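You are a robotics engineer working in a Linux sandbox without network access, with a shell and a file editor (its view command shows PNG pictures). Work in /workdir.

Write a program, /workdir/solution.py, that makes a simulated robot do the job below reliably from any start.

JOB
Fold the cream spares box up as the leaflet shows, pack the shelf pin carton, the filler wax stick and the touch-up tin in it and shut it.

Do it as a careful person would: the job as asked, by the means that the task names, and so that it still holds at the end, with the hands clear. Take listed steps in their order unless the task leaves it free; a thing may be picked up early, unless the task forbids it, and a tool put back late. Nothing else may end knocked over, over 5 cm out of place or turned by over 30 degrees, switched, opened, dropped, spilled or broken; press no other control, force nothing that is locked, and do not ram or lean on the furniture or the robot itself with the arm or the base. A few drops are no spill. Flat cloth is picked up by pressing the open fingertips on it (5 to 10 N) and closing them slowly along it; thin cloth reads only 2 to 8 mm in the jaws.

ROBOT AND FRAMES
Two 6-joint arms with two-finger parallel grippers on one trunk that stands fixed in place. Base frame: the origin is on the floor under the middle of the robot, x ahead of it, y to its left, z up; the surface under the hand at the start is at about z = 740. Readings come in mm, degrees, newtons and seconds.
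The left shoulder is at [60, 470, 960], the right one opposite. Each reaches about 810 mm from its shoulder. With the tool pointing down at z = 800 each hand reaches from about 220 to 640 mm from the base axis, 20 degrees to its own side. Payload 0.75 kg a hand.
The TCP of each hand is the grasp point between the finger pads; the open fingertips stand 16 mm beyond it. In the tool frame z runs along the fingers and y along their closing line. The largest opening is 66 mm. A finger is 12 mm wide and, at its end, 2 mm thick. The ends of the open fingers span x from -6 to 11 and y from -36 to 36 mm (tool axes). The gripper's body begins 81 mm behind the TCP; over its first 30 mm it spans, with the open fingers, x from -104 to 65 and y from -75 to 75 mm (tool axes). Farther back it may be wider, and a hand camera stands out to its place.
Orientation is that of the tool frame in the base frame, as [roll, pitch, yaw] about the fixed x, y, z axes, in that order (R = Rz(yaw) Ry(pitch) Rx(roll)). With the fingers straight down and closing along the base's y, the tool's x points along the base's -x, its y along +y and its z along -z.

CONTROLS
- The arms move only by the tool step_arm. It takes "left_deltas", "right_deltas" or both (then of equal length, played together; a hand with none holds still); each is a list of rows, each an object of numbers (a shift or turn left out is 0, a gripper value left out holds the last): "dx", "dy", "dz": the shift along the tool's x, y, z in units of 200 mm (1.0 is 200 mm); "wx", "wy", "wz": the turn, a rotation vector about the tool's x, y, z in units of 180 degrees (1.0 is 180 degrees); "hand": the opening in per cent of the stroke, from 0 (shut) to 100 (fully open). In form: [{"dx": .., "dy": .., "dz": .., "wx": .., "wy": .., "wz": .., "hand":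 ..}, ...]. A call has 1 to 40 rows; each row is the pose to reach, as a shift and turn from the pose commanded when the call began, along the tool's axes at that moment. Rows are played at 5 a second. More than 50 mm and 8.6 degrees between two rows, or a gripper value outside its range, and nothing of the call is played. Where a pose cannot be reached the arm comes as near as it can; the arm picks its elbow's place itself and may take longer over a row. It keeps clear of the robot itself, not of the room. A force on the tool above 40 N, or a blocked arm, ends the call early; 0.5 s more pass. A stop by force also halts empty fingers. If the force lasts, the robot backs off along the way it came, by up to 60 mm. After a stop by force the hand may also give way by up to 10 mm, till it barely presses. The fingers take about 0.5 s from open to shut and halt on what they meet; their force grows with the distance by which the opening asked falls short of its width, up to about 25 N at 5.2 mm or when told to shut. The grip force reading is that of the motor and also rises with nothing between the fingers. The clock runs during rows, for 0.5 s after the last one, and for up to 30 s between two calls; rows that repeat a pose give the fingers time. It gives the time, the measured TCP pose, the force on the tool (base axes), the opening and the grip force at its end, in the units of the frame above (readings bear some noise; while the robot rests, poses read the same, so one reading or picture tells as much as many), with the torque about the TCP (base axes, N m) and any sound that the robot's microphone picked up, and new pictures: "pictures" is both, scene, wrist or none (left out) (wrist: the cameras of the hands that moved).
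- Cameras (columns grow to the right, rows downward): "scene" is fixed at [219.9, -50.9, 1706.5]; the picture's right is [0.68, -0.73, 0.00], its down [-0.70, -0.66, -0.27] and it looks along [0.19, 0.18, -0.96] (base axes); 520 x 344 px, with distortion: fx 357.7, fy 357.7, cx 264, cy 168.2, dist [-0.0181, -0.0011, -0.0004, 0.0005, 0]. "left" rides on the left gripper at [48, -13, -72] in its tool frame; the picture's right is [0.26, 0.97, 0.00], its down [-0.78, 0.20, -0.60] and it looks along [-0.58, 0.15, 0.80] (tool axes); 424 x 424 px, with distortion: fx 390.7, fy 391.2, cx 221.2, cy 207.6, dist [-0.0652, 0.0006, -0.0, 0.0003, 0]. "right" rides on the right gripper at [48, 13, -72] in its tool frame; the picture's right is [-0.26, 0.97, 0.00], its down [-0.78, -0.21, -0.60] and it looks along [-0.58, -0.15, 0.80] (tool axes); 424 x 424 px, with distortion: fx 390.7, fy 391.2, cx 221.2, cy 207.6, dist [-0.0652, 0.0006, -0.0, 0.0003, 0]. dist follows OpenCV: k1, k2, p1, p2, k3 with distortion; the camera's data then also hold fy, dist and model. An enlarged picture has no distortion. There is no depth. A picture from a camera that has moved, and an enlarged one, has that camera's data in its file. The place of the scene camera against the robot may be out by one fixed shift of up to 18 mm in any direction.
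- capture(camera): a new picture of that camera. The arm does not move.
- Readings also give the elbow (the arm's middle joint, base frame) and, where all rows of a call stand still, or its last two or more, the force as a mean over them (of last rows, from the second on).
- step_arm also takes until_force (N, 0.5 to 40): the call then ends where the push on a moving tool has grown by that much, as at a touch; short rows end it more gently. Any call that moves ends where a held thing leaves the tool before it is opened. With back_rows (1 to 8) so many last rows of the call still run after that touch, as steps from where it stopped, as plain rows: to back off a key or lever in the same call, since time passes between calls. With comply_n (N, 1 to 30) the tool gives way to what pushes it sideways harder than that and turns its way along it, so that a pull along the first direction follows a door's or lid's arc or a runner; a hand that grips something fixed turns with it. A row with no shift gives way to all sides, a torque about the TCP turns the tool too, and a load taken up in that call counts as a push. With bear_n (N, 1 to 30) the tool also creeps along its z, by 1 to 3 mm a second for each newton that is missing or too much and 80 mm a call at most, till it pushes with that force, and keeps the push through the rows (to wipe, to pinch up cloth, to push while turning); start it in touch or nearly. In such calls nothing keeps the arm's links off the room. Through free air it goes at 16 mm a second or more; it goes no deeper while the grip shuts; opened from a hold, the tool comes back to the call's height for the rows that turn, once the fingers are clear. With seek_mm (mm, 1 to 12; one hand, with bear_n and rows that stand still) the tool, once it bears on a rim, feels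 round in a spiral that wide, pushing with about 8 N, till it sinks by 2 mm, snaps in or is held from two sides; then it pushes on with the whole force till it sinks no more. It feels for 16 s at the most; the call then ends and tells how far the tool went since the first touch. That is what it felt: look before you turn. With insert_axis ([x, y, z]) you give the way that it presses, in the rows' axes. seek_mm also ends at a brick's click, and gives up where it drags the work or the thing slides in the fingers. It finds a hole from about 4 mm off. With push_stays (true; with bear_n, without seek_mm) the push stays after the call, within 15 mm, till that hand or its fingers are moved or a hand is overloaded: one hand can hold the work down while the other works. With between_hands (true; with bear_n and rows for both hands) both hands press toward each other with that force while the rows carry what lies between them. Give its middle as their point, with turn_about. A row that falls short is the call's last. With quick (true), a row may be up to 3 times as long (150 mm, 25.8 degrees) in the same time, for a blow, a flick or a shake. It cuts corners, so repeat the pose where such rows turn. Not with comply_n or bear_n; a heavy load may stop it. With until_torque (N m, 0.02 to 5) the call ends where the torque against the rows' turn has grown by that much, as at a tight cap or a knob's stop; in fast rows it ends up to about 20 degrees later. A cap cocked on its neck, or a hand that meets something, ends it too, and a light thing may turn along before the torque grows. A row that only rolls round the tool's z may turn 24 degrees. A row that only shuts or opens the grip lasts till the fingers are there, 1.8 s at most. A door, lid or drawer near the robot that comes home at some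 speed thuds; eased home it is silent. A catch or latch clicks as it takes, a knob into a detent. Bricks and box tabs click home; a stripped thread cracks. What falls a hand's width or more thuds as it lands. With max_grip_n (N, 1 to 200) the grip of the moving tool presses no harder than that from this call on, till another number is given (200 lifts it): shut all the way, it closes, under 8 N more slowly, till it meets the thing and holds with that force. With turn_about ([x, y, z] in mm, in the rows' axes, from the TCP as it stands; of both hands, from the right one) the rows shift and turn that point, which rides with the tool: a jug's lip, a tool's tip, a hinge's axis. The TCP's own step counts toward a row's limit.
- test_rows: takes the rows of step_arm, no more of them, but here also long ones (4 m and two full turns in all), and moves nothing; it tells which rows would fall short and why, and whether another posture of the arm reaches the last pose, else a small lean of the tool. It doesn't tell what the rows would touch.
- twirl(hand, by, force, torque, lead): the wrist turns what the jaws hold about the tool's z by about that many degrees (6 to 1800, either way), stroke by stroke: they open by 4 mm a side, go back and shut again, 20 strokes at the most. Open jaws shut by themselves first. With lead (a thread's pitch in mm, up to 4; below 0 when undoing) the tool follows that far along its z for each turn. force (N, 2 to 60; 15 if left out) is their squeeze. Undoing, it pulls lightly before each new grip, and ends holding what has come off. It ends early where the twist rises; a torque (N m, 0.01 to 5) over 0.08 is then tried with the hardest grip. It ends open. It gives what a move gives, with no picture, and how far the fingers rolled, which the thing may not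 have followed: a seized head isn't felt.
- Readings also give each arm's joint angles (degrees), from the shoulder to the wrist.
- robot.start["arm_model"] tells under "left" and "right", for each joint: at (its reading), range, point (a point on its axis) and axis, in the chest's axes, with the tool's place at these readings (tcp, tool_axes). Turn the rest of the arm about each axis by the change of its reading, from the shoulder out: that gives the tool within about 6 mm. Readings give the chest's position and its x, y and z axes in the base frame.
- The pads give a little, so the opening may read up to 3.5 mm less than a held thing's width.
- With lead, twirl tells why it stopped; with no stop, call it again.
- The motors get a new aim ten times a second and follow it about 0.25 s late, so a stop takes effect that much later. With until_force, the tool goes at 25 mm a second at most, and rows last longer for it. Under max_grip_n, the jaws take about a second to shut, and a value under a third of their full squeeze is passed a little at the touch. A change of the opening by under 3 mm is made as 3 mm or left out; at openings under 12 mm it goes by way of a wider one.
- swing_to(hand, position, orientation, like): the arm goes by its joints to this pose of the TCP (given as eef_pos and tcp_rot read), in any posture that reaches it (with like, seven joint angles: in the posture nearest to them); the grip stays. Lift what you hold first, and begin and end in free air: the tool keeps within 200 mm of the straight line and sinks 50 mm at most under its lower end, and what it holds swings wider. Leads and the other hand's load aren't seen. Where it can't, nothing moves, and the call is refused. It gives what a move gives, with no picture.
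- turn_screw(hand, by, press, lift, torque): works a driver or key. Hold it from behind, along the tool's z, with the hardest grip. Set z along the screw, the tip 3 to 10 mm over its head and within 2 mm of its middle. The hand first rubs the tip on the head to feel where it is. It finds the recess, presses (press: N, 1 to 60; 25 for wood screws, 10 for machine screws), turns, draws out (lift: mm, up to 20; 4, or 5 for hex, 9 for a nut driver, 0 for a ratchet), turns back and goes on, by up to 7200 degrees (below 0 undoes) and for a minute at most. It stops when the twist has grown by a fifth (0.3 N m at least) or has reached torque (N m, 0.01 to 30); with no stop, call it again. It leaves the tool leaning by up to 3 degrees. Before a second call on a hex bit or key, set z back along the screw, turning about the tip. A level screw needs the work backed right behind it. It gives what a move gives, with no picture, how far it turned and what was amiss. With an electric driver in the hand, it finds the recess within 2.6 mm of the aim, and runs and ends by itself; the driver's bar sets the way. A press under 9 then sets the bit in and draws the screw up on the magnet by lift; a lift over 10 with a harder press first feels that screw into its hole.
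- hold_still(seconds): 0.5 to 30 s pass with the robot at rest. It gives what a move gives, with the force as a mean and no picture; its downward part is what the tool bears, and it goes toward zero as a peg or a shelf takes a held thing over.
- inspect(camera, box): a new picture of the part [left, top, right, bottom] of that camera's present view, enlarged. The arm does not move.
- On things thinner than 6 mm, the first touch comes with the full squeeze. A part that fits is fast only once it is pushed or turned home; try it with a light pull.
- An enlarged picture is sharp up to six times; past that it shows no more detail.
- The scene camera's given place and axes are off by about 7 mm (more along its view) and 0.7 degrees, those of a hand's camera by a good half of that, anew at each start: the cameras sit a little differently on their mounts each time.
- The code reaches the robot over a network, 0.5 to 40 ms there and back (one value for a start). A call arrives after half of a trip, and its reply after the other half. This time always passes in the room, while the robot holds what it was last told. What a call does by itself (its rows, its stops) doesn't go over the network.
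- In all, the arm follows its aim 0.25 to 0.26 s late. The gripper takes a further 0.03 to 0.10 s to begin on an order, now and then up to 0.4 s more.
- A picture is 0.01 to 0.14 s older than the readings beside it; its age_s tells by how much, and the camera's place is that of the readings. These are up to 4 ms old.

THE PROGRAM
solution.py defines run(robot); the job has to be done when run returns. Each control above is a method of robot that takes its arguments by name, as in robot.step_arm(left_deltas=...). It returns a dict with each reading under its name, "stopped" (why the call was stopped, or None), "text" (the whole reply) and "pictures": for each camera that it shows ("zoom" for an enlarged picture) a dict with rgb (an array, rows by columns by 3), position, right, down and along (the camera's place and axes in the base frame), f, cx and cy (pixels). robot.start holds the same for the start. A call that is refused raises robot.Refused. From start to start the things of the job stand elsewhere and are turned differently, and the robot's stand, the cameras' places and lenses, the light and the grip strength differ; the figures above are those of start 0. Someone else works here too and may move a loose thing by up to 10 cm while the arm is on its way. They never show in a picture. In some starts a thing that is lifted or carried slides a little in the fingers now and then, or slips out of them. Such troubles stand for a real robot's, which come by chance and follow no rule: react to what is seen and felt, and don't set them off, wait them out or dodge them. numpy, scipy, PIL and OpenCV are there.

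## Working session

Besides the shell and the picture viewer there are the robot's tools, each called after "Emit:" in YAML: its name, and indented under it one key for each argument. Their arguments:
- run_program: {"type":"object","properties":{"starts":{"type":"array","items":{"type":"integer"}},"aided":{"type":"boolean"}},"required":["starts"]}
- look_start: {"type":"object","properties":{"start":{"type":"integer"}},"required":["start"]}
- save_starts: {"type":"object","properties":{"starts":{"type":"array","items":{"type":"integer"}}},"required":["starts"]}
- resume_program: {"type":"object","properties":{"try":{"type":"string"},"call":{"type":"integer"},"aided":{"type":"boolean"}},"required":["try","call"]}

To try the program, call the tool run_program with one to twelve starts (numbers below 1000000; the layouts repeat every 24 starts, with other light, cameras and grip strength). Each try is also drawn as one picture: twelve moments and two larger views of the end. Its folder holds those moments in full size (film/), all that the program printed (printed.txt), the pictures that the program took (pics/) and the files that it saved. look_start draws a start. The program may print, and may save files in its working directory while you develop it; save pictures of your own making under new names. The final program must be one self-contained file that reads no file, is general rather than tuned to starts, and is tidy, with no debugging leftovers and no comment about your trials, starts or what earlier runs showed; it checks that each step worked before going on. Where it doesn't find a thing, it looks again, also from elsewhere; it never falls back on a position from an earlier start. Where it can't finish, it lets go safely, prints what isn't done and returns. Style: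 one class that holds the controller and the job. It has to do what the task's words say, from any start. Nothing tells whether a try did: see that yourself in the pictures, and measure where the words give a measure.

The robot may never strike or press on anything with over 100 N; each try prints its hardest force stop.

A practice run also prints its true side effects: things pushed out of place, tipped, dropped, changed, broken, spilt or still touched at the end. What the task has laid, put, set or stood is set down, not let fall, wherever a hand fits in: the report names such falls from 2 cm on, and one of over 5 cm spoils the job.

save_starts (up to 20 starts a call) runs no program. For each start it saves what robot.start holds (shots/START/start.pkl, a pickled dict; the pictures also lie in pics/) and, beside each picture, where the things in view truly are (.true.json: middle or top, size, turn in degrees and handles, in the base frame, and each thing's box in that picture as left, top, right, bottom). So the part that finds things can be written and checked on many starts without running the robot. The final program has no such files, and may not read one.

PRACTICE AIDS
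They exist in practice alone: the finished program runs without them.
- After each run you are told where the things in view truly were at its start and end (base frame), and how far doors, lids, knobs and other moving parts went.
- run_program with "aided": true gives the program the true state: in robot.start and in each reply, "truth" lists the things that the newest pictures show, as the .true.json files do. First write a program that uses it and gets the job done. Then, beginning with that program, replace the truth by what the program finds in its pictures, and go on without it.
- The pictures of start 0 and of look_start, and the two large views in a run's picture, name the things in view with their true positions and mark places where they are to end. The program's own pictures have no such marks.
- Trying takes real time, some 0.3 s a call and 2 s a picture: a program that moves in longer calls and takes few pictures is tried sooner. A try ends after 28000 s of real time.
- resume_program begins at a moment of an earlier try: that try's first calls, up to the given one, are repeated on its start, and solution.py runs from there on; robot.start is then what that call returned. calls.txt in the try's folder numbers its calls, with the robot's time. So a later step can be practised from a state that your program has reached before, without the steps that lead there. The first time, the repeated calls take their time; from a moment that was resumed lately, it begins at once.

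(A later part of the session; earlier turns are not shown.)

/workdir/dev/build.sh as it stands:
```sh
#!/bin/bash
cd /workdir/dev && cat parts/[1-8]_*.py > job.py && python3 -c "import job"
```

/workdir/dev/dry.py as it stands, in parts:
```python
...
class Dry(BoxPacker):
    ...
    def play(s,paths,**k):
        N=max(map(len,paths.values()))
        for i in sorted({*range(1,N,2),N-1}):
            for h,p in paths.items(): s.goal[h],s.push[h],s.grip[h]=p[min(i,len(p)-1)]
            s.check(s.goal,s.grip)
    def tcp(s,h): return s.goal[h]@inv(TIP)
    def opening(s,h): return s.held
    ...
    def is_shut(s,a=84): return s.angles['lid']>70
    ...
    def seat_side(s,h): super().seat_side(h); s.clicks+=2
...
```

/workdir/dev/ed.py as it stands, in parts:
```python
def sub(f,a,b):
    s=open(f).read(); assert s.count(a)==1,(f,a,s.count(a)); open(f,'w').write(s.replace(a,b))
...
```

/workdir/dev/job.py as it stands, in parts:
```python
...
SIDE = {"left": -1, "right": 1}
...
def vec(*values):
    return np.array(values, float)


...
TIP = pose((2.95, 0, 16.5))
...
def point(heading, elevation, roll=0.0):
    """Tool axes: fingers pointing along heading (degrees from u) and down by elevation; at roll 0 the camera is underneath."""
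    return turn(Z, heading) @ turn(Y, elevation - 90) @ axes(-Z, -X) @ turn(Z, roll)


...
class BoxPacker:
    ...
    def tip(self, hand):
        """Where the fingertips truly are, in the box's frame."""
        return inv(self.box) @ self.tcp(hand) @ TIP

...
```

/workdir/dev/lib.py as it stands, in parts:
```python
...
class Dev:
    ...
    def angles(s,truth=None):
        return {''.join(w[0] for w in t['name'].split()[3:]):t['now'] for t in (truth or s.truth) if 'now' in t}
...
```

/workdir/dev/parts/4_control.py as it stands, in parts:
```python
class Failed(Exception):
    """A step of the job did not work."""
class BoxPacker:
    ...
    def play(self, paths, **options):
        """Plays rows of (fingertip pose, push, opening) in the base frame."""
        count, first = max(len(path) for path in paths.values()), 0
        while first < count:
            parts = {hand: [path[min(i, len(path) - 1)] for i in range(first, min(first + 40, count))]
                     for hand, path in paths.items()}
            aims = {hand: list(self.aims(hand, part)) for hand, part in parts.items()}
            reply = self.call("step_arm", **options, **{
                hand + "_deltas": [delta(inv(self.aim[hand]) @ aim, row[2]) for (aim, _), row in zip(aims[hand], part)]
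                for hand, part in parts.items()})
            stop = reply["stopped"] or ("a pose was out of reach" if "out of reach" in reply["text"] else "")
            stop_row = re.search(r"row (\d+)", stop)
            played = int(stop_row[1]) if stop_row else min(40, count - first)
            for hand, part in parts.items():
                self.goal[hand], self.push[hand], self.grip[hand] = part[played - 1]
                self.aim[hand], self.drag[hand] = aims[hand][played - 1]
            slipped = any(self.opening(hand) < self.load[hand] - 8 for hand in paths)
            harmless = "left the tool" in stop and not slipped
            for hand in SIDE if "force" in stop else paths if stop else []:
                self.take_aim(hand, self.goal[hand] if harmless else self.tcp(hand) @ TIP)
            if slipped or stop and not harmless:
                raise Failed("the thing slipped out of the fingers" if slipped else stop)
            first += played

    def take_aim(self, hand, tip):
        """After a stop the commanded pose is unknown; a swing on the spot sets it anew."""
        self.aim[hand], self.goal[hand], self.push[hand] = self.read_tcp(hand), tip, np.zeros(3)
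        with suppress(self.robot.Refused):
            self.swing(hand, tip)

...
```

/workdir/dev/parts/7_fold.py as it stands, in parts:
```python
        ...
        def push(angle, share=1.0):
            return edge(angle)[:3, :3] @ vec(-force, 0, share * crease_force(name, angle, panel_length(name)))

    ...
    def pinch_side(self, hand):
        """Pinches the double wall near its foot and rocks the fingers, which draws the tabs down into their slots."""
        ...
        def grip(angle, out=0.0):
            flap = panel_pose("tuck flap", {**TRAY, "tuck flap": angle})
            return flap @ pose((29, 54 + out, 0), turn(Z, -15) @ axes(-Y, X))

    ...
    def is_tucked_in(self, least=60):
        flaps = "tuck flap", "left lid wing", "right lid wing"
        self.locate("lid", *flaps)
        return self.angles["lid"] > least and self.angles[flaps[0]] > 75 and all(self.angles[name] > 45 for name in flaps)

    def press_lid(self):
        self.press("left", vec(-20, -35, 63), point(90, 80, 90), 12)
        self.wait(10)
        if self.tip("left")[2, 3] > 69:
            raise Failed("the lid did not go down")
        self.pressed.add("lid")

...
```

```bash
cd /workdir/dev && cat ed.py && python3 - <<'E'
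from ed import *
sub('4_control','''            slipped = any(self.opening(hand) < self.load[hand] - 8 for hand in paths)
            harmless = "left the tool" in stop and not slipped
            for hand in SIDE if "force" in stop else paths if stop else []:
                self.take_aim(hand, self.goal[hand] if harmless else self.tcp(hand) @ TIP)
            if slipped or stop and not harmless:
                raise Failed("the thing slipped out of the fingers" if slipped else stop)
            first += played
''','''            slipped = any(self.opening(hand) < self.load[hand] - 8 for hand in paths)
            if slipped or stop and "left the tool" not in stop:
                for hand in SIDE:
                    self.take_aim(hand, self.tcp(hand) @ TIP)
                raise Failed("the thing slipped out of the fingers" if slipped else stop)
            if stop:
                holds = {hand: [(self.goal[hand], self.push[hand], self.grip[hand])] for hand in SIDE}
                for hand in SIDE:
                    self.take_aim(hand, self.goal[hand])
                self.play(holds)
            first += played
''')
sub('7_fold','vec(-20, -35, 63), point(90, 80, 90), 12)','vec(-20, -35, 61), point(90, 80, 90), 12)')
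sub('7_fold','self.tip("left")[2, 3] > 69','self.tip("left")[2, 3] > 66')
E
./build.sh; cat dry.py | head -80
```

```text
def sub(f,a,b):
    s=open(f).read(); assert s.count(a)==1,(f,a,s.count(a)); open(f,'w').write(s.replace(a,b))
def cut(f,a,b,new):
    s=open(f).read(); i=s.index(a); j=s.index(b,i) if b else len(s); open(f,'w').write(s[:i]+new+s[j:])
"""Dry run without the simulator: clearance and reach along every move."""
import os,sys,json,glob,traceback
from clear import *
from harness import where
class R:
    class Refused(Exception): pass
class Dry(BoxPacker):
    def __init__(s,n,limit):
        import pickle; r=R(); r.start=pickle.load(open(f'/workdir/shots/{n}/start.pkl','rb')); super().__init__(r); s.limit=limit
        t={x['name']:x for x in json.load(open(f'/workdir/shots/{n}/pics/000_scene.true.json'))['things']}
        f=lambda x:pose((*x['centre'][:2],740),turn(Z,x['yaw'])); s.box=f(t['cream spares box']); s.things={k:f(t[k]) for k in THINGS}; s.far=apply(s.box,BLANK_EDGES[:,0])[:,0].max()+40; s.out={}; s.on=False; s.held=0
    def check(s,goal,grip):
        if not s.on: return
        for k,v in clearances({h:inv(s.box)@goal[h] for h in SIDE},{h:int(grip[h]/6)*6 for h in SIDE},s.angles,s.box,s.limit).items():
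            d=s.out.setdefault(where(),{}); d[k]=min(v,d.get(k,99))
    def swing(s,h,tip):
        a,b=solve(h,s.goal[h]@inv(TIP)),solve(h,tip@inv(TIP))
        for k in np.linspace(0,1,9): s.check({**s.goal,h:forward(h,a+k*(b-a))@TIP},s.grip)
        s.goal[h]=tip
    def play(s,paths,**k):
        N=max(map(len,paths.values()))
        for i in sorted({*range(1,N,2),N-1}):
            for h,p in paths.items(): s.goal[h],s.push[h],s.grip[h]=p[min(i,len(p)-1)]
            s.check(s.goal,s.grip)
    def tcp(s,h): return s.goal[h]@inv(TIP)
    def opening(s,h): return s.held
    def wait(s,t): pass
    def survey(s):
        for h in SIDE: s.park(h)
        s.on=True; s.tint['scene']=1
    def locate(s,*n): pass
    def find_thing(s,n): s.held=THINGS[n][0][1]
    def has_stayed(s,n,h): s.held=THINGS[n][0][1]; return True
    def free_spots(s,p): return p
    def pinch(s,h,n): s.shift(h,grip=0)
    def is_packed(s,n): return norm(s.thing(n)[:2,3])<80
    def is_shut(s,a=84): return s.angles['lid']>70
    def carry(s,n,h,a,o,e): s.plans=getattr(s,'plans',[])+[f"{n.split()[-1]}>{(s.box@e)[:2,3].round().astype(int).tolist() if abs(e[0,3])>99 else h[0]}"]; super().carry(n,h,a,o,e)
    def pry(s,h,n,*a): super().pry(h,n,*a); s.angles[n]=20
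    def sweep(s,h,n,*a):
        super().sweep(h,n,*a); s.angles.update({h+' outer wall':50} if 'inner' in n else {n:88,'left front ear':-19,'right front ear':-19} if n=='front wall' else {n:100 if 'front' in n else 90})
    def crease_back_wall(s): super().crease_back_wall(); s.angles['back wall']=int(os.environ.get('BW',44))
    def roll_side(s,h): s.angles.update(side_angles(h,90,180)); super().roll_side(h)
    def seat_side(s,h): super().seat_side(h); s.clicks+=2
    def crease_tuck(s): super().crease_tuck(); s.angles['tuck flap']=64
    def crease_wing(s,h): s.angles[h+' lid wing']=90; super().crease_wing(h)
    def is_bent(s,n,a):
        if n=='lid' and a<70: s.angles.update({'lid':90,'tuck flap':90})
        return s.angles[n]>a
    def steps(s): return super().steps()
if __name__=='__main__':
    only=sys.argv[2] if len(sys.argv)>2 else ''
    for n in eval(sys.argv[1]):
        d=Dry(n,int(sys.argv[3]) if len(sys.argv)>3 else 5)
        if only:
            c=d.check; d.check=lambda *a:c(*a) if re.search(only,where(9)) else None
        import io,contextlib; o=io.StringIO()
        with contextlib.redirect_stdout(o): d.work()
        print(n,*getattr(d,"plans",[]),o.getvalue().replace('The box is folded, packed and shut.','').strip()[:150])
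        for k,v in d.out.items(): print('  ',k,' '.join(f'{a}={b}' for a,b in v.items()))Traceback (most recent call last):
  File "<stdin>", line 2, in <module>
  File "/workdir/dev/ed.py", line 2, in sub
    s=open(f).read(); assert s.count(a)==1,(f,a,s.count(a)); open(f,'w').write(s.replace(a,b))
      ~~~~^^^
FileNotFoundError: [Errno 2] No such file or directory: '4_control'
```

```bash
cd /workdir/dev && cat > ed.py <<'E'
import os
def P(f): return f if os.path.exists(f) else f'/workdir/dev/parts/{f}.py'
def sub(f,a,b):
    f=P(f); s=open(f).read(); assert s.count(a)==1,(f,a,s.count(a)); open(f,'w').write(s.replace(a,b))
def cut(f,a,b,new):
    f=P(f); s=open(f).read(); i=s.index(a); j=s.index(b,i) if b else len(s); open(f,'w').write(s[:i]+new+s[j:])
E
python3 - <<'E'
from ed import *
sub('4_control','''            slipped = any(self.opening(hand) < self.load[hand] - 8 for hand in paths)
            harmless = "left the tool" in stop and not slipped
            for hand in SIDE if "force" in stop else paths if stop else []:
                self.take_aim(hand, self.goal[hand] if harmless else self.tcp(hand) @ TIP)
            if slipped or stop and not harmless:
                raise Failed("the thing slipped out of the fingers" if slipped else stop)
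            first += played
''','''            slipped = any(self.opening(hand) < self.load[hand] - 8 for hand in paths)
            if slipped or stop and "left the tool" not in stop:
                for hand in SIDE:
                    self.take_aim(hand, self.tcp(hand) @ TIP)
                raise Failed("the thing slipped out of the fingers" if slipped else stop)
            if stop:
                holds = {hand: [(self.goal[hand], self.push[hand], self.grip[hand])] for hand in SIDE}
                for hand in SIDE:
                    self.take_aim(hand, self.goal[hand])
                self.play(holds)
            first += played
''')
sub('7_fold','vec(-20, -35, 63), point(90, 80, 90), 12)','vec(-20, -35, 61), point(90, 80, 90), 12)')
sub('7_fold','self.tip("left")[2, 3] > 69','self.tip("left")[2, 3] > 66')
sub('dry.py',"    def is_shut(s,a=84): return s.angles['lid']>70\n","    def is_tucked_in(s,a=60): return s.angles['lid']>70\n")
E
./build.sh; for b in 40 48; do echo BW $b; BW=$b python3 dry.py '[18]' 'fold_side|carry_by|front' 4 | cut -c1-220 | head -30; done
```

```text
BW 40
18 carton>[330, 340] stick>[490, 340] tin>[330, -340] Stopped: could not fold the back wall. Not done: fold the back wall; slide the box into reach; fold the front wall; fold the left front ear; fold the 
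BW 48
18 carton>[330, 340] stick>[490, 340] tin>[330, -340] Trouble while trying to lock the left side: the left wall did not close round its ears
Trouble while trying to lock the left side: the left wall did n
   carry_by_ear/carry_box r.d405-tuck flap=0 r.finger-right lid wing=-1
   crease_front_wall/sweep l.plate=-6
   crease_front_ear/sweep l.finger-left front ear=3 r.finger-right front ear=3
   fold_side/lift_back_wall r.finger-right front ear=0 r.d405-tuck flap=3
   fold_side/roll_side/travel r.finger-right front ear=0
   fold_side/roll_side r.finger-right front ear=0 l.finger-left wall top=3 l.finger-left outer wall=0
   fold_side/pinch_side l.finger-left outer wall=3 r.d405-tuck flap=3 r.finger-right front ear=1 l.finger-left inner wall=3 l.finger-left front ear=-1
   fold_side/lift_back_wall/take_back_ear r.finger-right front ear=1
```

```bash
cd /workdir/dev && python3 - <<'E'
from ed import *
sub('dry.py',"    def seat_side(s,h): super().seat_side(h); s.clicks+=2\n","    def pinch_side(s,h): s.held=9; s.clicks+=2; super().pinch_side(h)\n")
E
for b in 41 48; do echo BW $b; BW=$b python3 dry.py '[18]' 'fold_side|carry_by|front' 4 | cut -c1-220 | head -30; done
```

```text
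BW 41
18 carton>[330, 340] stick>[490, 340] tin>[330, -340] carton>l stick>l tin>r 
   carry_by_ear/carry_box r.d405-tuck flap=2 r.finger-right lid wing=0
   crease_front_wall/sweep l.plate=-6
   crease_front_ear/sweep l.finger-left front ear=3 r.finger-right front ear=3
   fold_side/lift_back_wall r.finger-right front ear=0
   fold_side/roll_side/travel r.finger-right front ear=0
   fold_side/roll_side r.finger-right front ear=0 l.finger-left wall top=3 l.finger-left outer wall=0 r.finger-right outer wall=0
   fold_side/pinch_side l.finger-left outer wall=-1 r.d405-tuck flap=3 r.finger-right front ear=-1 l.finger-left inner wall=-1 l.finger-left front ear=-1 r.finger-right outer wall=0 r.finger-right inner wall=3
   seat_side/press/hover r.d405-tuck flap=3 r.finger-right front ear=1
   press/hover/travel r.d405-tuck flap=3 r.finger-right front ear=1
   fold_side/seat_side/press r.d405-tuck flap=3 r.finger-right front ear=1
   fold_side/seat_side/unpress r.d405-tuck flap=3 r.finger-right front ear=1
   fold_side r.d405-tuck flap=3 r.finger-right front ear=1
   crease_tuck/holding_front_wall r.finger-front wall=0
   crease_wing/holding_front_wall r.finger-front wall=0 l.finger-front wall=0
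BW 48
18 carton>[330, 340] stick>[490, 340] tin>[330, -340] carton>l stick>l tin>r 
   carry_by_ear/carry_box r.d405-tuck flap=0 r.finger-right lid wing=-1
   crease_front_wall/sweep l.plate=-6
   crease_front_ear/sweep l.finger-left front ear=3 r.finger-right front ear=3
   fold_side/lift_back_wall r.finger-right front ear=0
   fold_side/roll_side/travel r.finger-right front ear=0
   fold_side/roll_side r.finger-right front ear=0 l.finger-left wall top=3 l.finger-left outer wall=0 r.finger-right outer wall=0
   fold_side/pinch_side l.finger-left outer wall=-1 r.d405-tuck flap=3 r.finger-right front ear=-1 l.finger-left inner wall=-1 l.finger-left front ear=-1 r.finger-right outer wall=0 r.finger-right inner wall=3
   seat_side/press/hover r.d405-tuck flap=3 r.finger-right front ear=1
   press/hover/travel r.d405-tuck flap=3 r.finger-right front ear=1
   fold_side/seat_side/press r.d405-tuck flap=3 r.finger-right front ear=1
   fold_side/seat_side/unpress r.d405-tuck flap=3 r.finger-right front ear=1
   fold_side r.d405-tuck flap=3 r.finger-right front ear=1
   crease_tuck/holding_front_wall r.finger-front wall=0
   crease_wing/holding_front_wall r.finger-front wall=0 l.finger-front wall=0
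```

Emit:
run_program:
  starts: [2,8,3,4,6,7,10,13]
  aided: true

```text
start 2: the program ran to its end; ended at 1484 s after 990 calls; force stops 0; side effects: none; picture: runs/057_start2/film.png
truly, at the start (base frame, mm): cream spares box middle [359.0, -124.0, 741.0], turned -93.0 degrees; shelf pin carton middle [513.0, 173.0, 749.0], turned -159.0 degrees; cream spares box inside top [363.0, -124.0, 743.0], turned -93.0 degrees; filler wax stick middle [388.0, 208.0, 748.0], turned 42.0 degrees; touch-up tin middle [410.0, -448.0, 750.0], turned -55.0 degrees; cream spares box left inner wall middle [369.0, 67.0, 741.0], turned to 0.0 degrees (shut 90.0, open 0.0); cream spares box left wall top middle [367.0, 33.0, 741.0], turned to 0.0 degrees (shut 90.0, open 0.0); cream spares box left outer wall middle [365.0, 0.0, 741.0], turned to -0.0 degrees (shut 90.0, open 0.0); cream spares box left front ear middle [282.0, -6.0, 741.0], turned to -0.0 degrees (shut 90.0, open 0.0); cream spares box left back ear middle [448.0, -15.0, 741.0], turned to 0.0 degrees (shut 90.0, open 0.0); cream spares box right outer wall middle [352.0, -248.0, 741.0], turned to -0.0 degrees (shut 90.0, open 0.0); cream spares box right wall top middle [351.0, -282.0, 741.0], turned to 0.0 degrees (shut 90.0, open 0.0); cream spares box right back ear middle [436.0, -242.0, 741.0], turned to 0.0 degrees (shut 90.0, open 0.0); cream spares box right front ear middle [270.0, -234.0, 741.0], turned to -0.0 degrees (shut 90.0, open 0.0); cream spares box right inner wall middle [349.0, -315.0, 741.0], turned to 0.0 degrees (shut 90.0, open 0.0); cream spares box back wall middle [443.0, -129.0, 741.0], turned to -0.0 degrees (shut 90.0, open 0.0)
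truly, at the end (base frame, mm): cream spares box middle [342.0, -3.0, 741.0], turned -93.0 degrees; cream spares box left wall top middle [347.0, 87.0, 803.0], turned to 87.4 degrees (shut 90.0, open 0.0); cream spares box right wall top middle [338.0, -93.0, 803.0], turned to 87.6 degrees (shut 90.0, open 0.0); cream spares box left outer wall middle [347.0, 90.0, 772.0], turned to 89.6 degrees (shut 90.0, open 0.0); cream spares box right outer wall middle [338.0, -97.0, 772.0], turned to 89.6 degrees (shut 90.0, open 0.0); cream spares box left inner wall middle [347.0, 83.0, 773.0], turned to 92.0 degrees (shut 90.0, open 0.0); cream spares box left lid wing middle [348.0, 78.0, 778.0], turned to 91.5 degrees (shut 90.0, open 0.0); cream spares box left front ear middle [316.0, 88.0, 771.0], turned to 89.5 degrees (shut 90.0, open 0.0); cream spares box right inner wall middle [338.0, -90.0, 773.0], turned to 91.7 degrees (shut 90.0, open 0.0); cream spares box right lid wing middle [340.0, -85.0, 778.0], turned to 91.6 degrees (shut 90.0, open 0.0); cream spares box right front ear middle [308.0, -92.0, 771.0], turned to 90.0 degrees (shut 90.0, open 0.0); cream spares box lid middle [343.0, -3.0, 800.0], turned to 91.5 degrees (shut 90.0, open 0.0); cream spares box back wall middle [396.0, -6.0, 772.0], turned to 91.0 degrees (shut 90.0, open 0.0); cream spares box front wall middle [288.0, -1.0, 772.0], turned to 89.3 degrees (shut 90.0, open 0.0); cream spares box tuck flap middle [291.0, -1.0, 771.0], turned to 88.1 degrees (shut 90.0, open 0.0)
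truly, parts that move: cream spares box left inner wall turns from 90 (shut) to 0 (open) degrees: 0 at the start, 0 to 107.2 on the way, 92 at the end; cream spares box left wall top turns from 90 (shut) to 0 (open) degrees: 0 at the start, 0 to 98.7 on the way, 87.4 at the end; cream spares box left outer wall turns from 90 (shut) to 0 (open) degrees: -0 at the start, -0 to 90.9 on the way, 89.6 at the end; cream spares box left front ear turns from 90 (shut) to 0 (open) degrees: -0 at the start, -27.9 to 172 on the way, 89.5 at the end; cream spares box left back ear turns from 90 (shut) to 0 (open) degrees: 0 at the start, 0 to 172 on the way, 89.5 at the end; cream spares box right outer wall turns from 90 (shut) to 0 (open) degrees: -0 at the start, -0 to 90.4 on the way, 89.6 at the end; cream spares box right wall top turns from 90 (shut) to 0 (open) degrees: 0 at the start, -0.1 to 98.1 on the way, 87.6 at the end; cream spares box right back ear turns from 90 (shut) to 0 (open) degrees: 0 at the start, -0.1 to 172 on the way, 90 at the end
The box is folded, packed and shut.

start 8: the program ran to its end; ended at 1437 s after 999 calls; force stops 0; side effects: none; picture: runs/057_start8/film.png
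truly, at the start (base frame, mm): cream spares box middle [316.0, 17.0, 741.0], turned -114.0 degrees; shelf pin carton middle [359.0, 287.0, 749.0], turned -52.0 degrees; cream spares box inside top [320.0, 15.0, 743.0], turned -114.0 degrees; filler wax stick middle [231.0, 305.0, 748.0], turned -169.0 degrees; touch-up tin middle [399.0, -236.0, 750.0], turned -118.0 degrees; cream spares box right back ear middle [345.0, -121.0, 741.0], turned to 0.0 degrees (shut 90.0, open 0.0); cream spares box right outer wall middle [265.0, -96.0, 741.0], turned to -0.0 degrees (shut 90.0, open 0.0); cream spares box right wall top middle [251.0, -127.0, 741.0], turned to 0.0 degrees (shut 90.0, open 0.0); cream spares box right lid wing middle [426.0, -147.0, 741.0], turned to 0.0 degrees (shut 90.0, open 0.0); cream spares box back wall middle [394.0, -18.0, 741.0], turned to -0.0 degrees (shut 90.0, open 0.0); cream spares box right inner wall middle [238.0, -157.0, 741.0], turned to 0.0 degrees (shut 90.0, open 0.0); cream spares box lid middle [469.0, -52.0, 741.0], turned to -0.0 degrees (shut 90.0, open 0.0); cream spares box right front ear middle [194.0, -52.0, 741.0], turned to -0.0 degrees (shut 90.0, open 0.0); cream spares box front wall middle [240.0, 52.0, 741.0], turned to 0.0 degrees (shut 90.0, open 0.0); cream spares box left inner wall middle [395.0, 191.0, 741.0], turned to 0.0 degrees (shut 90.0, open 0.0); cream spares box left wall top middle [381.0, 161.0, 741.0], turned to 0.0 degrees (shut 90.0, open 0.0)
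truly, at the end (base frame, mm): cream spares box middle [353.0, 10.0, 741.0], turned -93.0 degrees; shelf pin carton middle [362.0, 53.0, 752.0], turned -2.0 degrees; cream spares box inside top [357.0, 10.0, 743.0], turned -93.0 degrees; filler wax stick middle [360.0, 12.0, 753.0], turned 178.0 degrees; touch-up tin middle [411.0, -340.0, 750.0], turned 52.0 degrees; cream spares box left lid wing middle [413.0, 112.0, 855.0], turned to 0.0 degrees (shut 90.0, open 0.0); cream spares box right lid wing middle [404.0, -97.0, 855.0], turned to 0.0 degrees (shut 90.0, open 0.0); cream spares box left wall top middle [357.0, 100.0, 803.0], turned to 87.6 degrees (shut 90.0, open 0.0); cream spares box right wall top middle [349.0, -80.0, 803.0], turned to 87.5 degrees (shut 90.0, open 0.0); cream spares box left outer wall middle [357.0, 103.0, 772.0], turned to 89.5 degrees (shut 90.0, open 0.0); cream spares box left inner wall middle [357.0, 96.0, 773.0], turned to 91.7 degrees (shut 90.0, open 0.0); cream spares box left front ear middle [327.0, 101.0, 771.0], turned to 89.5 degrees (shut 90.0, open 0.0); cream spares box left back ear middle [388.0, 99.0, 771.0], turned to 89.5 degrees (shut 90.0, open 0.0); cream spares box right outer wall middle [349.0, -83.0, 772.0], turned to 89.5 degrees (shut 90.0, open 0.0); cream spares box right back ear middle [380.0, -81.0, 771.0], turned to 89.5 degrees (shut 90.0, open 0.0); cream spares box tuck flap middle [409.0, 7.0, 934.0], turned to -0.0 degrees (shut 90.0, open 0.0)
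truly, parts that move: cream spares box right back ear turns from 90 (shut) to 0 (open) degrees: 0 at the start, -0.1 to 172 on the way, 89.5 at the end; cream spares box right outer wall turns from 90 (shut) to 0 (open) degrees: -0 at the start, -0 to 90.5 on the way, 89.5 at the end; cream spares box right wall top turns from 90 (shut) to 0 (open) degrees: 0 at the start, 0 to 98.7 on the way, 87.5 at the end; cream spares box right lid wing turns from 90 (shut) to 0 (open) degrees: 0 at the start, 0 to 0 on the way, 0 at the end; cream spares box back wall turns from 90 (shut) to 0 (open) degrees: -0 at the start, -0 to 89.4 on the way, 89.4 at the end; cream spares box right inner wall turns from 90 (shut) to 0 (open) degrees: 0 at the start, 0 to 107.9 on the way, 91.8 at the end; cream spares box lid turns from 90 (shut) to 0 (open) degrees: -0 at the start, -0.3 to -0 on the way, -0.2 at the end; cream spares box right front ear turns from 90 (shut) to 0 (open) degrees: -0 at the start, -26.4 to 165.7 on the way, 89.5 at the end
Trouble while trying to pack the filler wax stick: the thing slipped out of the fingers
Trouble while trying to pack the filler wax stick: the filler wax stick was not where it had been seen
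Trouble while trying to pack the filler wax stick: the filler wax stick was not where it had been seen
Trouble while trying to pack the filler wax stick: the filler wax stick is nowhere to be seen
Stopped: could not pack the filler wax stick. Not done: pack the filler wax stick; pack the touch-up tin; fold the tuck flap; fold the left lid wing; fold the right lid wing; straighten the box; tuck the lid in; press the lid shut.

start 3: the program ran to its end; ended at 1608 s after 1067 calls; force stops 0; side effects: none; picture: runs/057_start3/film.png
truly, at the start (base frame, mm): cream spares box middle [297.0, -77.0, 741.0], turned -63.0 degrees; shelf pin carton middle [399.0, 189.0, 749.0], turned 141.0 degrees; cream spares box inside top [300.0, -75.0, 743.0], turned -63.0 degrees; filler wax stick middle [425.0, 324.0, 748.0], turned 144.0 degrees; touch-up tin middle [286.0, -371.0, 750.0], turned -156.0 degrees; cream spares box right wall top middle [368.0, -217.0, 741.0], turned to 0.0 degrees (shut 90.0, open 0.0); cream spares box right inner wall middle [383.0, -247.0, 741.0], turned to 0.0 degrees (shut 90.0, open 0.0); cream spares box right outer wall middle [353.0, -187.0, 741.0], turned to -0.0 degrees (shut 90.0, open 0.0); cream spares box right back ear middle [422.0, -140.0, 741.0], turned to 0.0 degrees (shut 90.0, open 0.0); cream spares box right front ear middle [274.0, -216.0, 741.0], turned to -0.0 degrees (shut 90.0, open 0.0); cream spares box right lid wing middle [494.0, -94.0, 741.0], turned to 0.0 degrees (shut 90.0, open 0.0); cream spares box back wall middle [372.0, -38.0, 741.0], turned to -0.0 degrees (shut 90.0, open 0.0); cream spares box left back ear middle [319.0, 62.0, 741.0], turned to 0.0 degrees (shut 90.0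, open 0.0); cream spares box left lid wing middle [399.0, 92.0, 741.0], turned to 0.0 degrees (shut 90.0, open 0.0); cream spares box front wall middle [222.0, -115.0, 741.0], turned to 0.0 degrees (shut 90.0, open 0.0); cream spares box left inner wall middle [210.0, 93.0, 741.0], turned to 0.0 degrees (shut 90.0, open 0.0)
truly, at the end (base frame, mm): cream spares box middle [356.0, -2.0, 741.0], turned -90.0 degrees; cream spares box left wall top middle [356.0, 88.0, 803.0], turned to 87.5 degrees (shut 90.0, open 0.0); cream spares box right wall top middle [355.0, -92.0, 803.0], turned to 88.2 degrees (shut 90.0, open 0.0); cream spares box left outer wall middle [356.0, 91.0, 772.0], turned to 89.5 degrees (shut 90.0, open 0.0); cream spares box right outer wall middle [355.0, -96.0, 772.0], turned to 89.6 degrees (shut 90.0, open 0.0); cream spares box left inner wall middle [356.0, 84.0, 773.0], turned to 91.8 degrees (shut 90.0, open 0.0); cream spares box left lid wing middle [357.0, 79.0, 778.0], turned to 90.9 degrees (shut 90.0, open 0.0); cream spares box right inner wall middle [355.0, -89.0, 773.0], turned to 91.1 degrees (shut 90.0, open 0.0); cream spares box right lid wing middle [356.0, -83.0, 778.0], turned to 92.3 degrees (shut 90.0, open 0.0); cream spares box right front ear middle [325.0, -92.0, 771.0], turned to 89.9 degrees (shut 90.0, open 0.0); cream spares box lid middle [356.0, -2.0, 800.0], turned to 91.5 degrees (shut 90.0, open 0.0); cream spares box back wall middle [409.0, -3.0, 772.0], turned to 91.1 degrees (shut 90.0, open 0.0); cream spares box tuck flap middle [304.0, -2.0, 771.0], turned to 88.1 degrees (shut 90.0, open 0.0); cream spares box front wall middle [301.0, -2.0, 772.0], turned to 89.4 degrees (shut 90.0, open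 0.0)
truly, parts that move: cream spares box right wall top turns from 90 (shut) to 0 (open) degrees: 0 at the start, 0 to 98.8 on the way, 88.2 at the end; cream spares box right inner wall turns from 90 (shut) to 0 (open) degrees: 0 at the start, 0 to 107.9 on the way, 91.1 at the end; cream spares box right outer wall turns from 90 (shut) to 0 (open) degrees: -0 at the start, -0 to 90.5 on the way, 89.6 at the end; cream spares box right back ear turns from 90 (shut) to 0 (open) degrees: 0 at the start, 0 to 172 on the way, 89.9 at the end; cream spares box right front ear turns from 90 (shut) to 0 (open) degrees: -0 at the start, -24.4 to 162.2 on the way, 89.9 at the end; cream spares box right lid wing turns from 90 (shut) to 0 (open) degrees: 0 at the start, 0 to 155.5 on the way, 92.3 at the end; cream spares box back wall turns from 90 (shut) to 0 (open) degrees: -0 at the start, -0 to 91.3 on the way, 91.1 at the end; cream spares box left back ear turns from 90 (shut) to 0 (open) degrees: 0 at the start, 0 to 172 on the way, 89.5 at the end
Trouble while trying to pack the shelf pin carton: the thing slipped out of the fingers
Trouble while trying to pack the shelf pin carton: the thing slipped out of the fingers
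The box is folded, packed and shut.

start 4: the program ran to its end; ended at 1465 s after 974 calls; force stops 0; side effects: sp box right roll is still touched; picture: runs/057_start4/film.png
truly, at the start (base frame, mm): cream spares box middle [348.0, -81.0, 741.0], turned -79.0 degrees; shelf pin carton middle [372.0, 204.0, 749.0], turned 113.0 degrees; cream spares box inside top [352.0, -80.0, 743.0], turned -79.0 degrees; filler wax stick middle [564.0, 163.0, 748.0], turned -163.0 degrees; touch-up tin middle [463.0, -315.0, 750.0], turned 54.0 degrees; cream spares box left inner wall middle [312.0, 107.0, 741.0], turned to 0.0 degrees (shut 90.0, open 0.0); cream spares box left wall top middle [318.0, 74.0, 741.0], turned to 0.0 degrees (shut 90.0, open 0.0); cream spares box left back ear middle [408.0, 47.0, 741.0], turned to 0.0 degrees (shut 90.0, open 0.0); cream spares box left outer wall middle [325.0, 41.0, 741.0], turned to -0.0 degrees (shut 90.0, open 0.0); cream spares box left lid wing middle [493.0, 53.0, 741.0], turned to 0.0 degrees (shut 90.0, open 0.0); cream spares box front wall middle [265.0, -96.0, 741.0], turned to 0.0 degrees (shut 90.0, open 0.0); cream spares box right outer wall middle [371.0, -202.0, 741.0], turned to -0.0 degrees (shut 90.0, open 0.0); cream spares box right front ear middle [287.0, -208.0, 741.0], turned to -0.0 degrees (shut 90.0, open 0.0); cream spares box right wall top middle [377.0, -236.0, 741.0], turned to 0.0 degrees (shut 90.0, open 0.0); cream spares box back wall middle [431.0, -65.0, 741.0], turned to -0.0 degrees (shut 90.0, open 0.0); cream spares box right back ear middle [451.0, -177.0, 741.0], turned to 0.0 degrees (shut 90.0, open 0.0)
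truly, at the end (base frame, mm): cream spares box middle [413.0, -285.0, 861.0], turned -30.0 degrees; cream spares box inside top [412.0, -282.0, 863.0], turned -30.0 degrees; cream spares box right wall top middle [398.0, -316.0, 964.0], turned to 90.4 degrees (shut 90.0, open 0.0); cream spares box right lid wing middle [411.0, -313.0, 948.0], turned to 92.1 degrees (shut 90.0, open 0.0); cream spares box right outer wall middle [427.0, -313.0, 954.0], turned to 89.5 degrees (shut 90.0, open 0.0); cream spares box lid middle [355.0, -293.0, 889.0], turned to 85.2 degrees (shut 90.0, open 0.0); cream spares box back wall middle [386.0, -238.0, 889.0], turned to 90.9 degrees (shut 90.0, open 0.0); cream spares box left wall top middle [318.0, -270.0, 809.0], turned to 87.7 degrees (shut 90.0, open 0.0); cream spares box left inner wall middle [346.0, -267.0, 800.0], turned to 92.7 degrees (shut 90.0, open 0.0); cream spares box left outer wall middle [344.0, -265.0, 794.0], turned to 89.6 degrees (shut 90.0, open 0.0)
truly, parts that move: cream spares box left inner wall turns from 90 (shut) to 0 (open) degrees: 0 at the start, 0 to 108.9 on the way, 92.7 at the end; cream spares box left wall top turns from 90 (shut) to 0 (open) degrees: 0 at the start, 0 to 98.6 on the way, 87.7 at the end; cream spares box left back ear turns from 90 (shut) to 0 (open) degrees: 0 at the start, 0 to 172 on the way, 89.5 at the end; cream spares box left outer wall turns from 90 (shut) to 0 (open) degrees: -0 at the start, -0 to 90.7 on the way, 89.6 at the end; cream spares box left lid wing turns from 90 (shut) to 0 (open) degrees: 0 at the start, 0 to 154.8 on the way, 87.8 at the end; cream spares box front wall turns from 90 (shut) to 0 (open) degrees: 0 at the start, 0 to 146.8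 on the way, 89.3 at the end; cream spares box right outer wall turns from 90 (shut) to 0 (open) degrees: -0 at the start, -0 to 90.4 on the way, 89.5 at the end; cream spares box right front ear turns from 90 (shut) to 0 (open) degrees: -0 at the start, -27.9 to 164.7 on the way, 89.5 at the end
Trouble while trying to tuck the lid in: the box does not look as it should
Trouble while trying to tuck the lid in: the box does not look as it should
Trouble while trying to tuck the lid in: the box does not look as it should
Trouble while trying to tuck the lid in: the box does not look as it should
Stopped: the box does not look as it should. Not done: tuck the lid in; press the lid shut.

start 6: the program ran to its end; ended at 1382 s after 891 calls; force stops 0; side effects: none; picture: runs/057_start6/film.png
truly, at the start (base frame, mm): cream spares box middle [297.0, -8.0, 741.0], turned -99.0 degrees; shelf pin carton middle [319.0, 308.0, 749.0], turned 29.0 degrees; cream spares box inside top [301.0, -8.0, 743.0], turned -99.0 degrees; filler wax stick middle [430.0, 270.0, 748.0], turned -95.0 degrees; touch-up tin middle [326.0, -322.0, 750.0], turned 165.0 degrees; cream spares box right back ear middle [362.0, -133.0, 741.0], turned to 0.0 degrees (shut 90.0, open 0.0); cream spares box right outer wall middle [278.0, -130.0, 741.0], turned to -0.0 degrees (shut 90.0, open 0.0); cream spares box right wall top middle [273.0, -164.0, 741.0], turned to 0.0 degrees (shut 90.0, open 0.0); cream spares box back wall middle [381.0, -20.0, 741.0], turned to -0.0 degrees (shut 90.0, open 0.0); cream spares box right inner wall middle [268.0, -197.0, 741.0], turned to 0.0 degrees (shut 90.0, open 0.0); cream spares box right lid wing middle [447.0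, -136.0, 741.0], turned to 0.0 degrees (shut 90.0, open 0.0); cream spares box right front ear middle [198.0, -108.0, 741.0], turned to -0.0 degrees (shut 90.0, open 0.0); cream spares box lid middle [463.0, -33.0, 741.0], turned to -0.0 degrees (shut 90.0, open 0.0); cream spares box front wall middle [214.0, 5.0, 741.0], turned to 0.0 degrees (shut 90.0, open 0.0); cream spares box left wall top middle [320.0, 148.0, 741.0], turned to 0.0 degrees (shut 90.0, open 0.0); cream spares box left inner wall middle [325.0, 181.0, 741.0], turned to 0.0 degrees (shut 90.0, open 0.0)
truly, at the end (base frame, mm): cream spares box middle [344.0, 3.0, 741.0], turned -94.0 degrees; cream spares box left wall top middle [349.0, 93.0, 803.0], turned to 87.5 degrees (shut 90.0, open 0.0); cream spares box right wall top middle [338.0, -87.0, 802.0], turned to 92.5 degrees (shut 90.0, open 0.0); cream spares box left outer wall middle [349.0, 97.0, 772.0], turned to 89.5 degrees (shut 90.0, open 0.0); cream spares box left inner wall middle [349.0, 89.0, 773.0], turned to 91.8 degrees (shut 90.0, open 0.0); cream spares box left lid wing middle [350.0, 84.0, 778.0], turned to 92.0 degrees (shut 90.0, open 0.0); cream spares box right outer wall middle [338.0, -90.0, 772.0], turned to 89.6 degrees (shut 90.0, open 0.0); cream spares box right inner wall middle [338.0, -83.0, 772.0], turned to 86.8 degrees (shut 90.0, open 0.0); cream spares box right lid wing middle [340.0, -78.0, 778.0], turned to 91.8 degrees (shut 90.0, open 0.0); cream spares box lid middle [344.0, 3.0, 800.0], turned to 91.5 degrees (shut 90.0, open 0.0); cream spares box back wall middle [397.0, 0.0, 772.0], turned to 91.0 degrees (shut 90.0, open 0.0); cream spares box front wall middle [289.0, 6.0, 772.0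], turned to 89.4 degrees (shut 90.0, open 0.0); cream spares box tuck flap middle [292.0, 6.0, 771.0], turned to 88.1 degrees (shut 90.0, open 0.0); leaflet middle [700.0, -102.0, 873.0], turned -93.0 degrees
truly, parts that move: cream spares box right back ear turns from 90 (shut) to 0 (open) degrees: 0 at the start, 0 to 172 on the way, 89.5 at the end; cream spares box right outer wall turns from 90 (shut) to 0 (open) degrees: -0 at the start, -0 to 90.4 on the way, 89.6 at the end; cream spares box right wall top turns from 90 (shut) to 0 (open) degrees: 0 at the start, 0 to 98.3 on the way, 92.5 at the end; cream spares box back wall turns from 90 (shut) to 0 (open) degrees: -0 at the start, -0 to 91.1 on the way, 91 at the end; cream spares box right inner wall turns from 90 (shut) to 0 (open) degrees: 0 at the start, 0 to 107.2 on the way, 86.8 at the end; cream spares box right lid wing turns from 90 (shut) to 0 (open) degrees: 0 at the start, 0 to 154.7 on the way, 91.8 at the end; cream spares box right front ear turns from 90 (shut) to 0 (open) degrees: -0 at the start, -27.9 to 165.3 on the way, 89.5 at the end; cream spares box lid turns from 90 (shut) to 0 (open) degrees: -0 at the start, -1.2 to 91.5 on the way, 91.5 at the end
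Trouble while trying to lock the right side: the right wall did not close round its ears
The box is folded, packed and shut.

start 7: the program ran to its end; ended at 1403 s after 911 calls; force stops 0; side effects: none; picture: runs/057_start7/film.png
truly, at the start (base frame, mm): cream spares box middle [305.0, 94.0, 741.0], turned -114.0 degrees; shelf pin carton middle [244.0, 304.0, 749.0], turned 172.0 degrees; cream spares box inside top [308.0, 92.0, 743.0], turned -114.0 degrees; filler wax stick middle [560.0, 355.0, 748.0], turned 170.0 degrees; touch-up tin middle [458.0, -213.0, 750.0], turned 154.0 degrees; cream spares box right back ear middle [335.0, -44.0, 741.0], turned to 0.0 degrees (shut 90.0, open 0.0); cream spares box right lid wing middle [416.0, -69.0, 741.0], turned to 0.0 degrees (shut 90.0, open 0.0); cream spares box right outer wall middle [254.0, -20.0, 741.0], turned to -0.0 degrees (shut 90.0, open 0.0); cream spares box back wall middle [382.0, 60.0, 741.0], turned to -0.0 degrees (shut 90.0, open 0.0); cream spares box right wall top middle [241.0, -51.0, 741.0], turned to 0.0 degrees (shut 90.0, open 0.0); cream spares box lid middle [458.0, 26.0, 741.0], turned to -0.0 degrees (shut 90.0, open 0.0); cream spares box right inner wall middle [227.0, -81.0, 741.0], turned to 0.0 degrees (shut 90.0, open 0.0); cream spares box left inner wall middle [382.0, 269.0, 741.0], turned to 0.0 degrees (shut 90.0, open 0.0); cream spares box left wall top middle [368.0, 238.0, 741.0], turned to 0.0 degrees (shut 90.0, open 0.0); cream spares box right front ear middle [183.0, 23.0, 741.0], turned to -0.0 degrees (shut 90.0, open 0.0); cream spares box tuck flap middle [530.0, -6.0, 741.0], turned to -0.0 degrees (shut 90.0, open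 0.0)
truly, at the end (base frame, mm): cream spares box middle [350.0, 2.0, 741.0], turned -93.0 degrees; cream spares box left wall top middle [355.0, 92.0, 803.0], turned to 87.7 degrees (shut 90.0, open 0.0); cream spares box right wall top middle [344.0, -88.0, 803.0], turned to 87.3 degrees (shut 90.0, open 0.0); cream spares box left outer wall middle [355.0, 96.0, 772.0], turned to 89.5 degrees (shut 90.0, open 0.0); cream spares box left inner wall middle [355.0, 89.0, 773.0], turned to 91.6 degrees (shut 90.0, open 0.0); cream spares box left front ear middle [325.0, 94.0, 771.0], turned to 89.5 degrees (shut 90.0, open 0.0); cream spares box left lid wing middle [356.0, 83.0, 778.0], turned to 91.7 degrees (shut 90.0, open 0.0); cream spares box right outer wall middle [344.0, -91.0, 772.0], turned to 89.6 degrees (shut 90.0, open 0.0); cream spares box right inner wall middle [344.0, -84.0, 773.0], turned to 92.0 degrees (shut 90.0, open 0.0); cream spares box right lid wing middle [346.0, -79.0, 778.0], turned to 91.7 degrees (shut 90.0, open 0.0); cream spares box right front ear middle [314.0, -86.0, 771.0], turned to 89.8 degrees (shut 90.0, open 0.0); cream spares box lid middle [350.0, 2.0, 800.0], turned to 91.5 degrees (shut 90.0, open 0.0); cream spares box back wall middle [403.0, -1.0, 772.0], turned to 91.1 degrees (shut 90.0, open 0.0); cream spares box front wall middle [295.0, 6.0, 772.0], turned to 89.3 degrees (shut 90.0, open 0.0); cream spares box tuck flap middle [298.0, 5.0, 771.0], turned to 88.1 degrees (shut 90.0, open 0.0)
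truly, parts that move: cream spares box right back ear turns from 90 (shut) to 0 (open) degrees: 0 at the start, -0.1 to 172 on the way, 89.9 at the end; cream spares box right lid wing turns from 90 (shut) to 0 (open) degrees: 0 at the start, 0 to 154.5 on the way, 91.7 at the end; cream spares box right outer wall turns from 90 (shut) to 0 (open) degrees: -0 at the start, -0 to 90.4 on the way, 89.6 at the end; cream spares box back wall turns from 90 (shut) to 0 (open) degrees: -0 at the start, -0 to 91.1 on the way, 91.1 at the end; cream spares box right wall top turns from 90 (shut) to 0 (open) degrees: 0 at the start, 0 to 98.7 on the way, 87.3 at the end; cream spares box lid turns from 90 (shut) to 0 (open) degrees: -0 at the start, -1.2 to 91.5 on the way, 91.5 at the end; cream spares box right inner wall turns from 90 (shut) to 0 (open) degrees: 0 at the start, -0.1 to 108.2 on the way, 92 at the end; cream spares box left inner wall turns from 90 (shut) to 0 (open) degrees: 0 at the start, 0 to 105.3 on the way, 91.6 at the end
The box is folded, packed and shut.

start 10: the program ran to its end; ended at 1377 s after 892 calls; force stops 0; side effects: none; picture: runs/057_start10/film.png
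truly, at the start (base frame, mm): cream spares box middle [333.0, 141.0, 741.0], turned -110.0 degrees; shelf pin carton middle [327.0, 438.0, 749.0], turned 164.0 degrees; cream spares box inside top [337.0, 139.0, 743.0], turned -110.0 degrees; filler wax stick middle [455.0, 389.0, 748.0], turned -88.0 degrees; touch-up tin middle [430.0, -120.0, 750.0], turned -75.0 degrees; cream spares box right outer wall middle [290.0, 24.0, 741.0], turned to -0.0 degrees (shut 90.0, open 0.0); cream spares box right wall top middle [279.0, -8.0, 741.0], turned to 0.0 degrees (shut 90.0, open 0.0); cream spares box right inner wall middle [267.0, -39.0, 741.0], turned to 0.0 degrees (shut 90.0, open 0.0); cream spares box right front ear middle [216.0, 63.0, 741.0], turned to -0.0 degrees (shut 90.0, open 0.0); cream spares box right back ear middle [372.0, 5.0, 741.0], turned to 0.0 degrees (shut 90.0, open 0.0); cream spares box front wall middle [254.0, 170.0, 741.0], turned to 0.0 degrees (shut 90.0, open 0.0); cream spares box back wall middle [413.0, 111.0, 741.0], turned to -0.0 degrees (shut 90.0, open 0.0); cream spares box right lid wing middle [455.0, -16.0, 741.0], turned to 0.0 degrees (shut 90.0, open 0.0); cream spares box left inner wall middle [400.0, 320.0, 741.0], turned to 0.0 degrees (shut 90.0, open 0.0); cream spares box lid middle [491.0, 82.0, 741.0], turned to -0.0 degrees (shut 90.0, open 0.0); cream spares box left wall top middle [388.0, 289.0, 741.0], turned to 0.0 degrees (shut 90.0, open 0.0)
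truly, at the end (base frame, mm): cream spares box middle [355.0, 3.0, 741.0], turned -93.0 degrees; cream spares box right wall top middle [351.0, -87.0, 803.0], turned to 87.2 degrees (shut 90.0, open 0.0); cream spares box left wall top middle [360.0, 93.0, 803.0], turned to 87.3 degrees (shut 90.0, open 0.0); cream spares box right outer wall middle [350.0, -91.0, 772.0], turned to 89.6 degrees (shut 90.0, open 0.0); cream spares box left outer wall middle [361.0, 96.0, 772.0], turned to 89.6 degrees (shut 90.0, open 0.0); cream spares box right inner wall middle [351.0, -83.0, 773.0], turned to 92.1 degrees (shut 90.0, open 0.0); cream spares box right lid wing middle [352.0, -78.0, 778.0], turned to 91.6 degrees (shut 90.0, open 0.0); cream spares box left front ear middle [330.0, 94.0, 771.0], turned to 89.5 degrees (shut 90.0, open 0.0); cream spares box left lid wing middle [361.0, 85.0, 778.0], turned to 89.7 degrees (shut 90.0, open 0.0); cream spares box left inner wall middle [360.0, 89.0, 773.0], turned to 92.0 degrees (shut 90.0, open 0.0); cream spares box right front ear middle [320.0, -85.0, 771.0], turned to 89.7 degrees (shut 90.0, open 0.0); cream spares box lid middle [356.0, 3.0, 800.0], turned to 91.5 degrees (shut 90.0, open 0.0); cream spares box back wall middle [409.0, 0.0, 772.0], turned to 91.0 degrees (shut 90.0, open 0.0); cream spares box front wall middle [301.0, 6.0, 772.0], turned to 89.4 degrees (shut 90.0, open 0.0); cream spares box tuck flap middle [304.0, 6.0, 771.0], turned to 88.1 degrees (shut 90.0, open 0.0)
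truly, parts that move: cream spares box right outer wall turns from 90 (shut) to 0 (open) degrees: -0 at the start, -0 to 90.5 on the way, 89.6 at the end; cream spares box right wall top turns from 90 (shut) to 0 (open) degrees: 0 at the start, 0 to 98.3 on the way, 87.2 at the end; cream spares box right inner wall turns from 90 (shut) to 0 (open) degrees: 0 at the start, 0 to 108.4 on the way, 92.1 at the end; cream spares box right front ear turns from 90 (shut) to 0 (open) degrees: -0 at the start, -25.5 to 163.5 on the way, 89.7 at the end; cream spares box right back ear turns from 90 (shut) to 0 (open) degrees: 0 at the start, -0.1 to 172 on the way, 89.7 at the end; cream spares box front wall turns from 90 (shut) to 0 (open) degrees: 0 at the start, 0 to 145.6 on the way, 89.4 at the end; cream spares box back wall turns from 90 (shut) to 0 (open) degrees: -0 at the start, -0 to 91.1 on the way, 91 at the end; cream spares box right lid wing turns from 90 (shut) to 0 (open) degrees: 0 at the start, 0 to 154.5 on the way, 91.6 at the end
The box is folded, packed and shut.

start 13: the program ran to its end; ended at 1379 s after 893 calls; force stops 0; side effects: none; picture: runs/057_start13/film.png
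truly, at the start (base frame, mm): cream spares box middle [249.0, -5.0, 741.0], turned -103.0 degrees; shelf pin carton middle [398.0, 201.0, 749.0], turned -136.0 degrees; cream spares box inside top [253.0, -6.0, 743.0], turned -103.0 degrees; filler wax stick middle [388.0, 337.0, 748.0], turned 40.0 degrees; touch-up tin middle [356.0, -356.0, 750.0], turned -173.0 degrees; cream spares box right lid wing middle [389.0, -144.0, 741.0], turned to 0.0 degrees (shut 90.0, open 0.0); cream spares box right back ear middle [305.0, -134.0, 741.0], turned to 0.0 degrees (shut 90.0, open 0.0); cream spares box lid middle [412.0, -42.0, 741.0], turned to -0.0 degrees (shut 90.0, open 0.0); cream spares box tuck flap middle [489.0, -60.0, 741.0], turned to -0.0 degrees (shut 90.0, open 0.0); cream spares box back wall middle [331.0, -24.0, 741.0], turned to -0.0 degrees (shut 90.0, open 0.0); cream spares box right outer wall middle [221.0, -126.0, 741.0], turned to -0.0 degrees (shut 90.0, open 0.0); cream spares box right wall top middle [214.0, -159.0, 741.0], turned to 0.0 degrees (shut 90.0, open 0.0); cream spares box right inner wall middle [207.0, -192.0, 741.0], turned to 0.0 degrees (shut 90.0, open 0.0); cream spares box left lid wing middle [436.0, 59.0, 741.0], turned to 0.0 degrees (shut 90.0, open 0.0); cream spares box left inner wall middle [291.0, 181.0, 741.0], turned to 0.0 degrees (shut 90.0, open 0.0); leaflet middle [695.0, -151.0, 873.0], turned -89.0 degrees
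truly, at the end (base frame, mm): cream spares box middle [357.0, -2.0, 741.0], turned -93.0 degrees; cream spares box left wall top middle [361.0, 88.0, 803.0], turned to 87.6 degrees (shut 90.0, open 0.0); cream spares box right wall top middle [353.0, -92.0, 803.0], turned to 87.6 degrees (shut 90.0, open 0.0); cream spares box left outer wall middle [362.0, 92.0, 772.0], turned to 89.6 degrees (shut 90.0, open 0.0); cream spares box left inner wall middle [361.0, 85.0, 773.0], turned to 91.7 degrees (shut 90.0, open 0.0); cream spares box left lid wing middle [362.0, 79.0, 778.0], turned to 91.8 degrees (shut 90.0, open 0.0); cream spares box right outer wall middle [353.0, -95.0, 772.0], turned to 89.6 degrees (shut 90.0, open 0.0); cream spares box left front ear middle [331.0, 90.0, 771.0], turned to 89.5 degrees (shut 90.0, open 0.0); cream spares box right inner wall middle [353.0, -88.0, 773.0], turned to 91.7 degrees (shut 90.0, open 0.0); cream spares box right lid wing middle [354.0, -83.0, 778.0], turned to 91.3 degrees (shut 90.0, open 0.0); cream spares box lid middle [358.0, -2.0, 800.0], turned to 91.5 degrees (shut 90.0, open 0.0); cream spares box back wall middle [410.0, -4.0, 772.0], turned to 91.0 degrees (shut 90.0, open 0.0); cream spares box front wall middle [303.0, 1.0, 772.0], turned to 89.4 degrees (shut 90.0, open 0.0); cream spares box tuck flap middle [306.0, 1.0, 771.0], turned to 88.1 degrees (shut 90.0, open 0.0); leaflet middle [695.0, -151.0, 873.0], turned -89.0 degrees
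truly, parts that move: cream spares box right lid wing turns from 90 (shut) to 0 (open) degrees: 0 at the start, 0 to 157.4 on the way, 91.3 at the end; cream spares box right back ear turns from 90 (shut) to 0 (open) degrees: 0 at the start, -0.1 to 172 on the way, 89.5 at the end; cream spares box lid turns from 90 (shut) to 0 (open) degrees: -0 at the start, -1.2 to 91.5 on the way, 91.5 at the end; cream spares box tuck flap turns from 90 (shut) to 0 (open) degrees: -0 at the start, -0.6 to 113.5 on the way, 88.1 at the end; cream spares box back wall turns from 90 (shut) to 0 (open) degrees: -0 at the start, -0 to 91.1 on the way, 91 at the end; cream spares box right outer wall turns from 90 (shut) to 0 (open) degrees: -0 at the start, -0 to 90.4 on the way, 89.6 at the end; cream spares box right wall top turns from 90 (shut) to 0 (open) degrees: 0 at the start, 0 to 98.3 on the way, 87.6 at the end; cream spares box right inner wall turns from 90 (shut) to 0 (open) degrees: 0 at the start, 0 to 108.4 on the way, 91.7 at the end
The box is folded, packed and shut.
```

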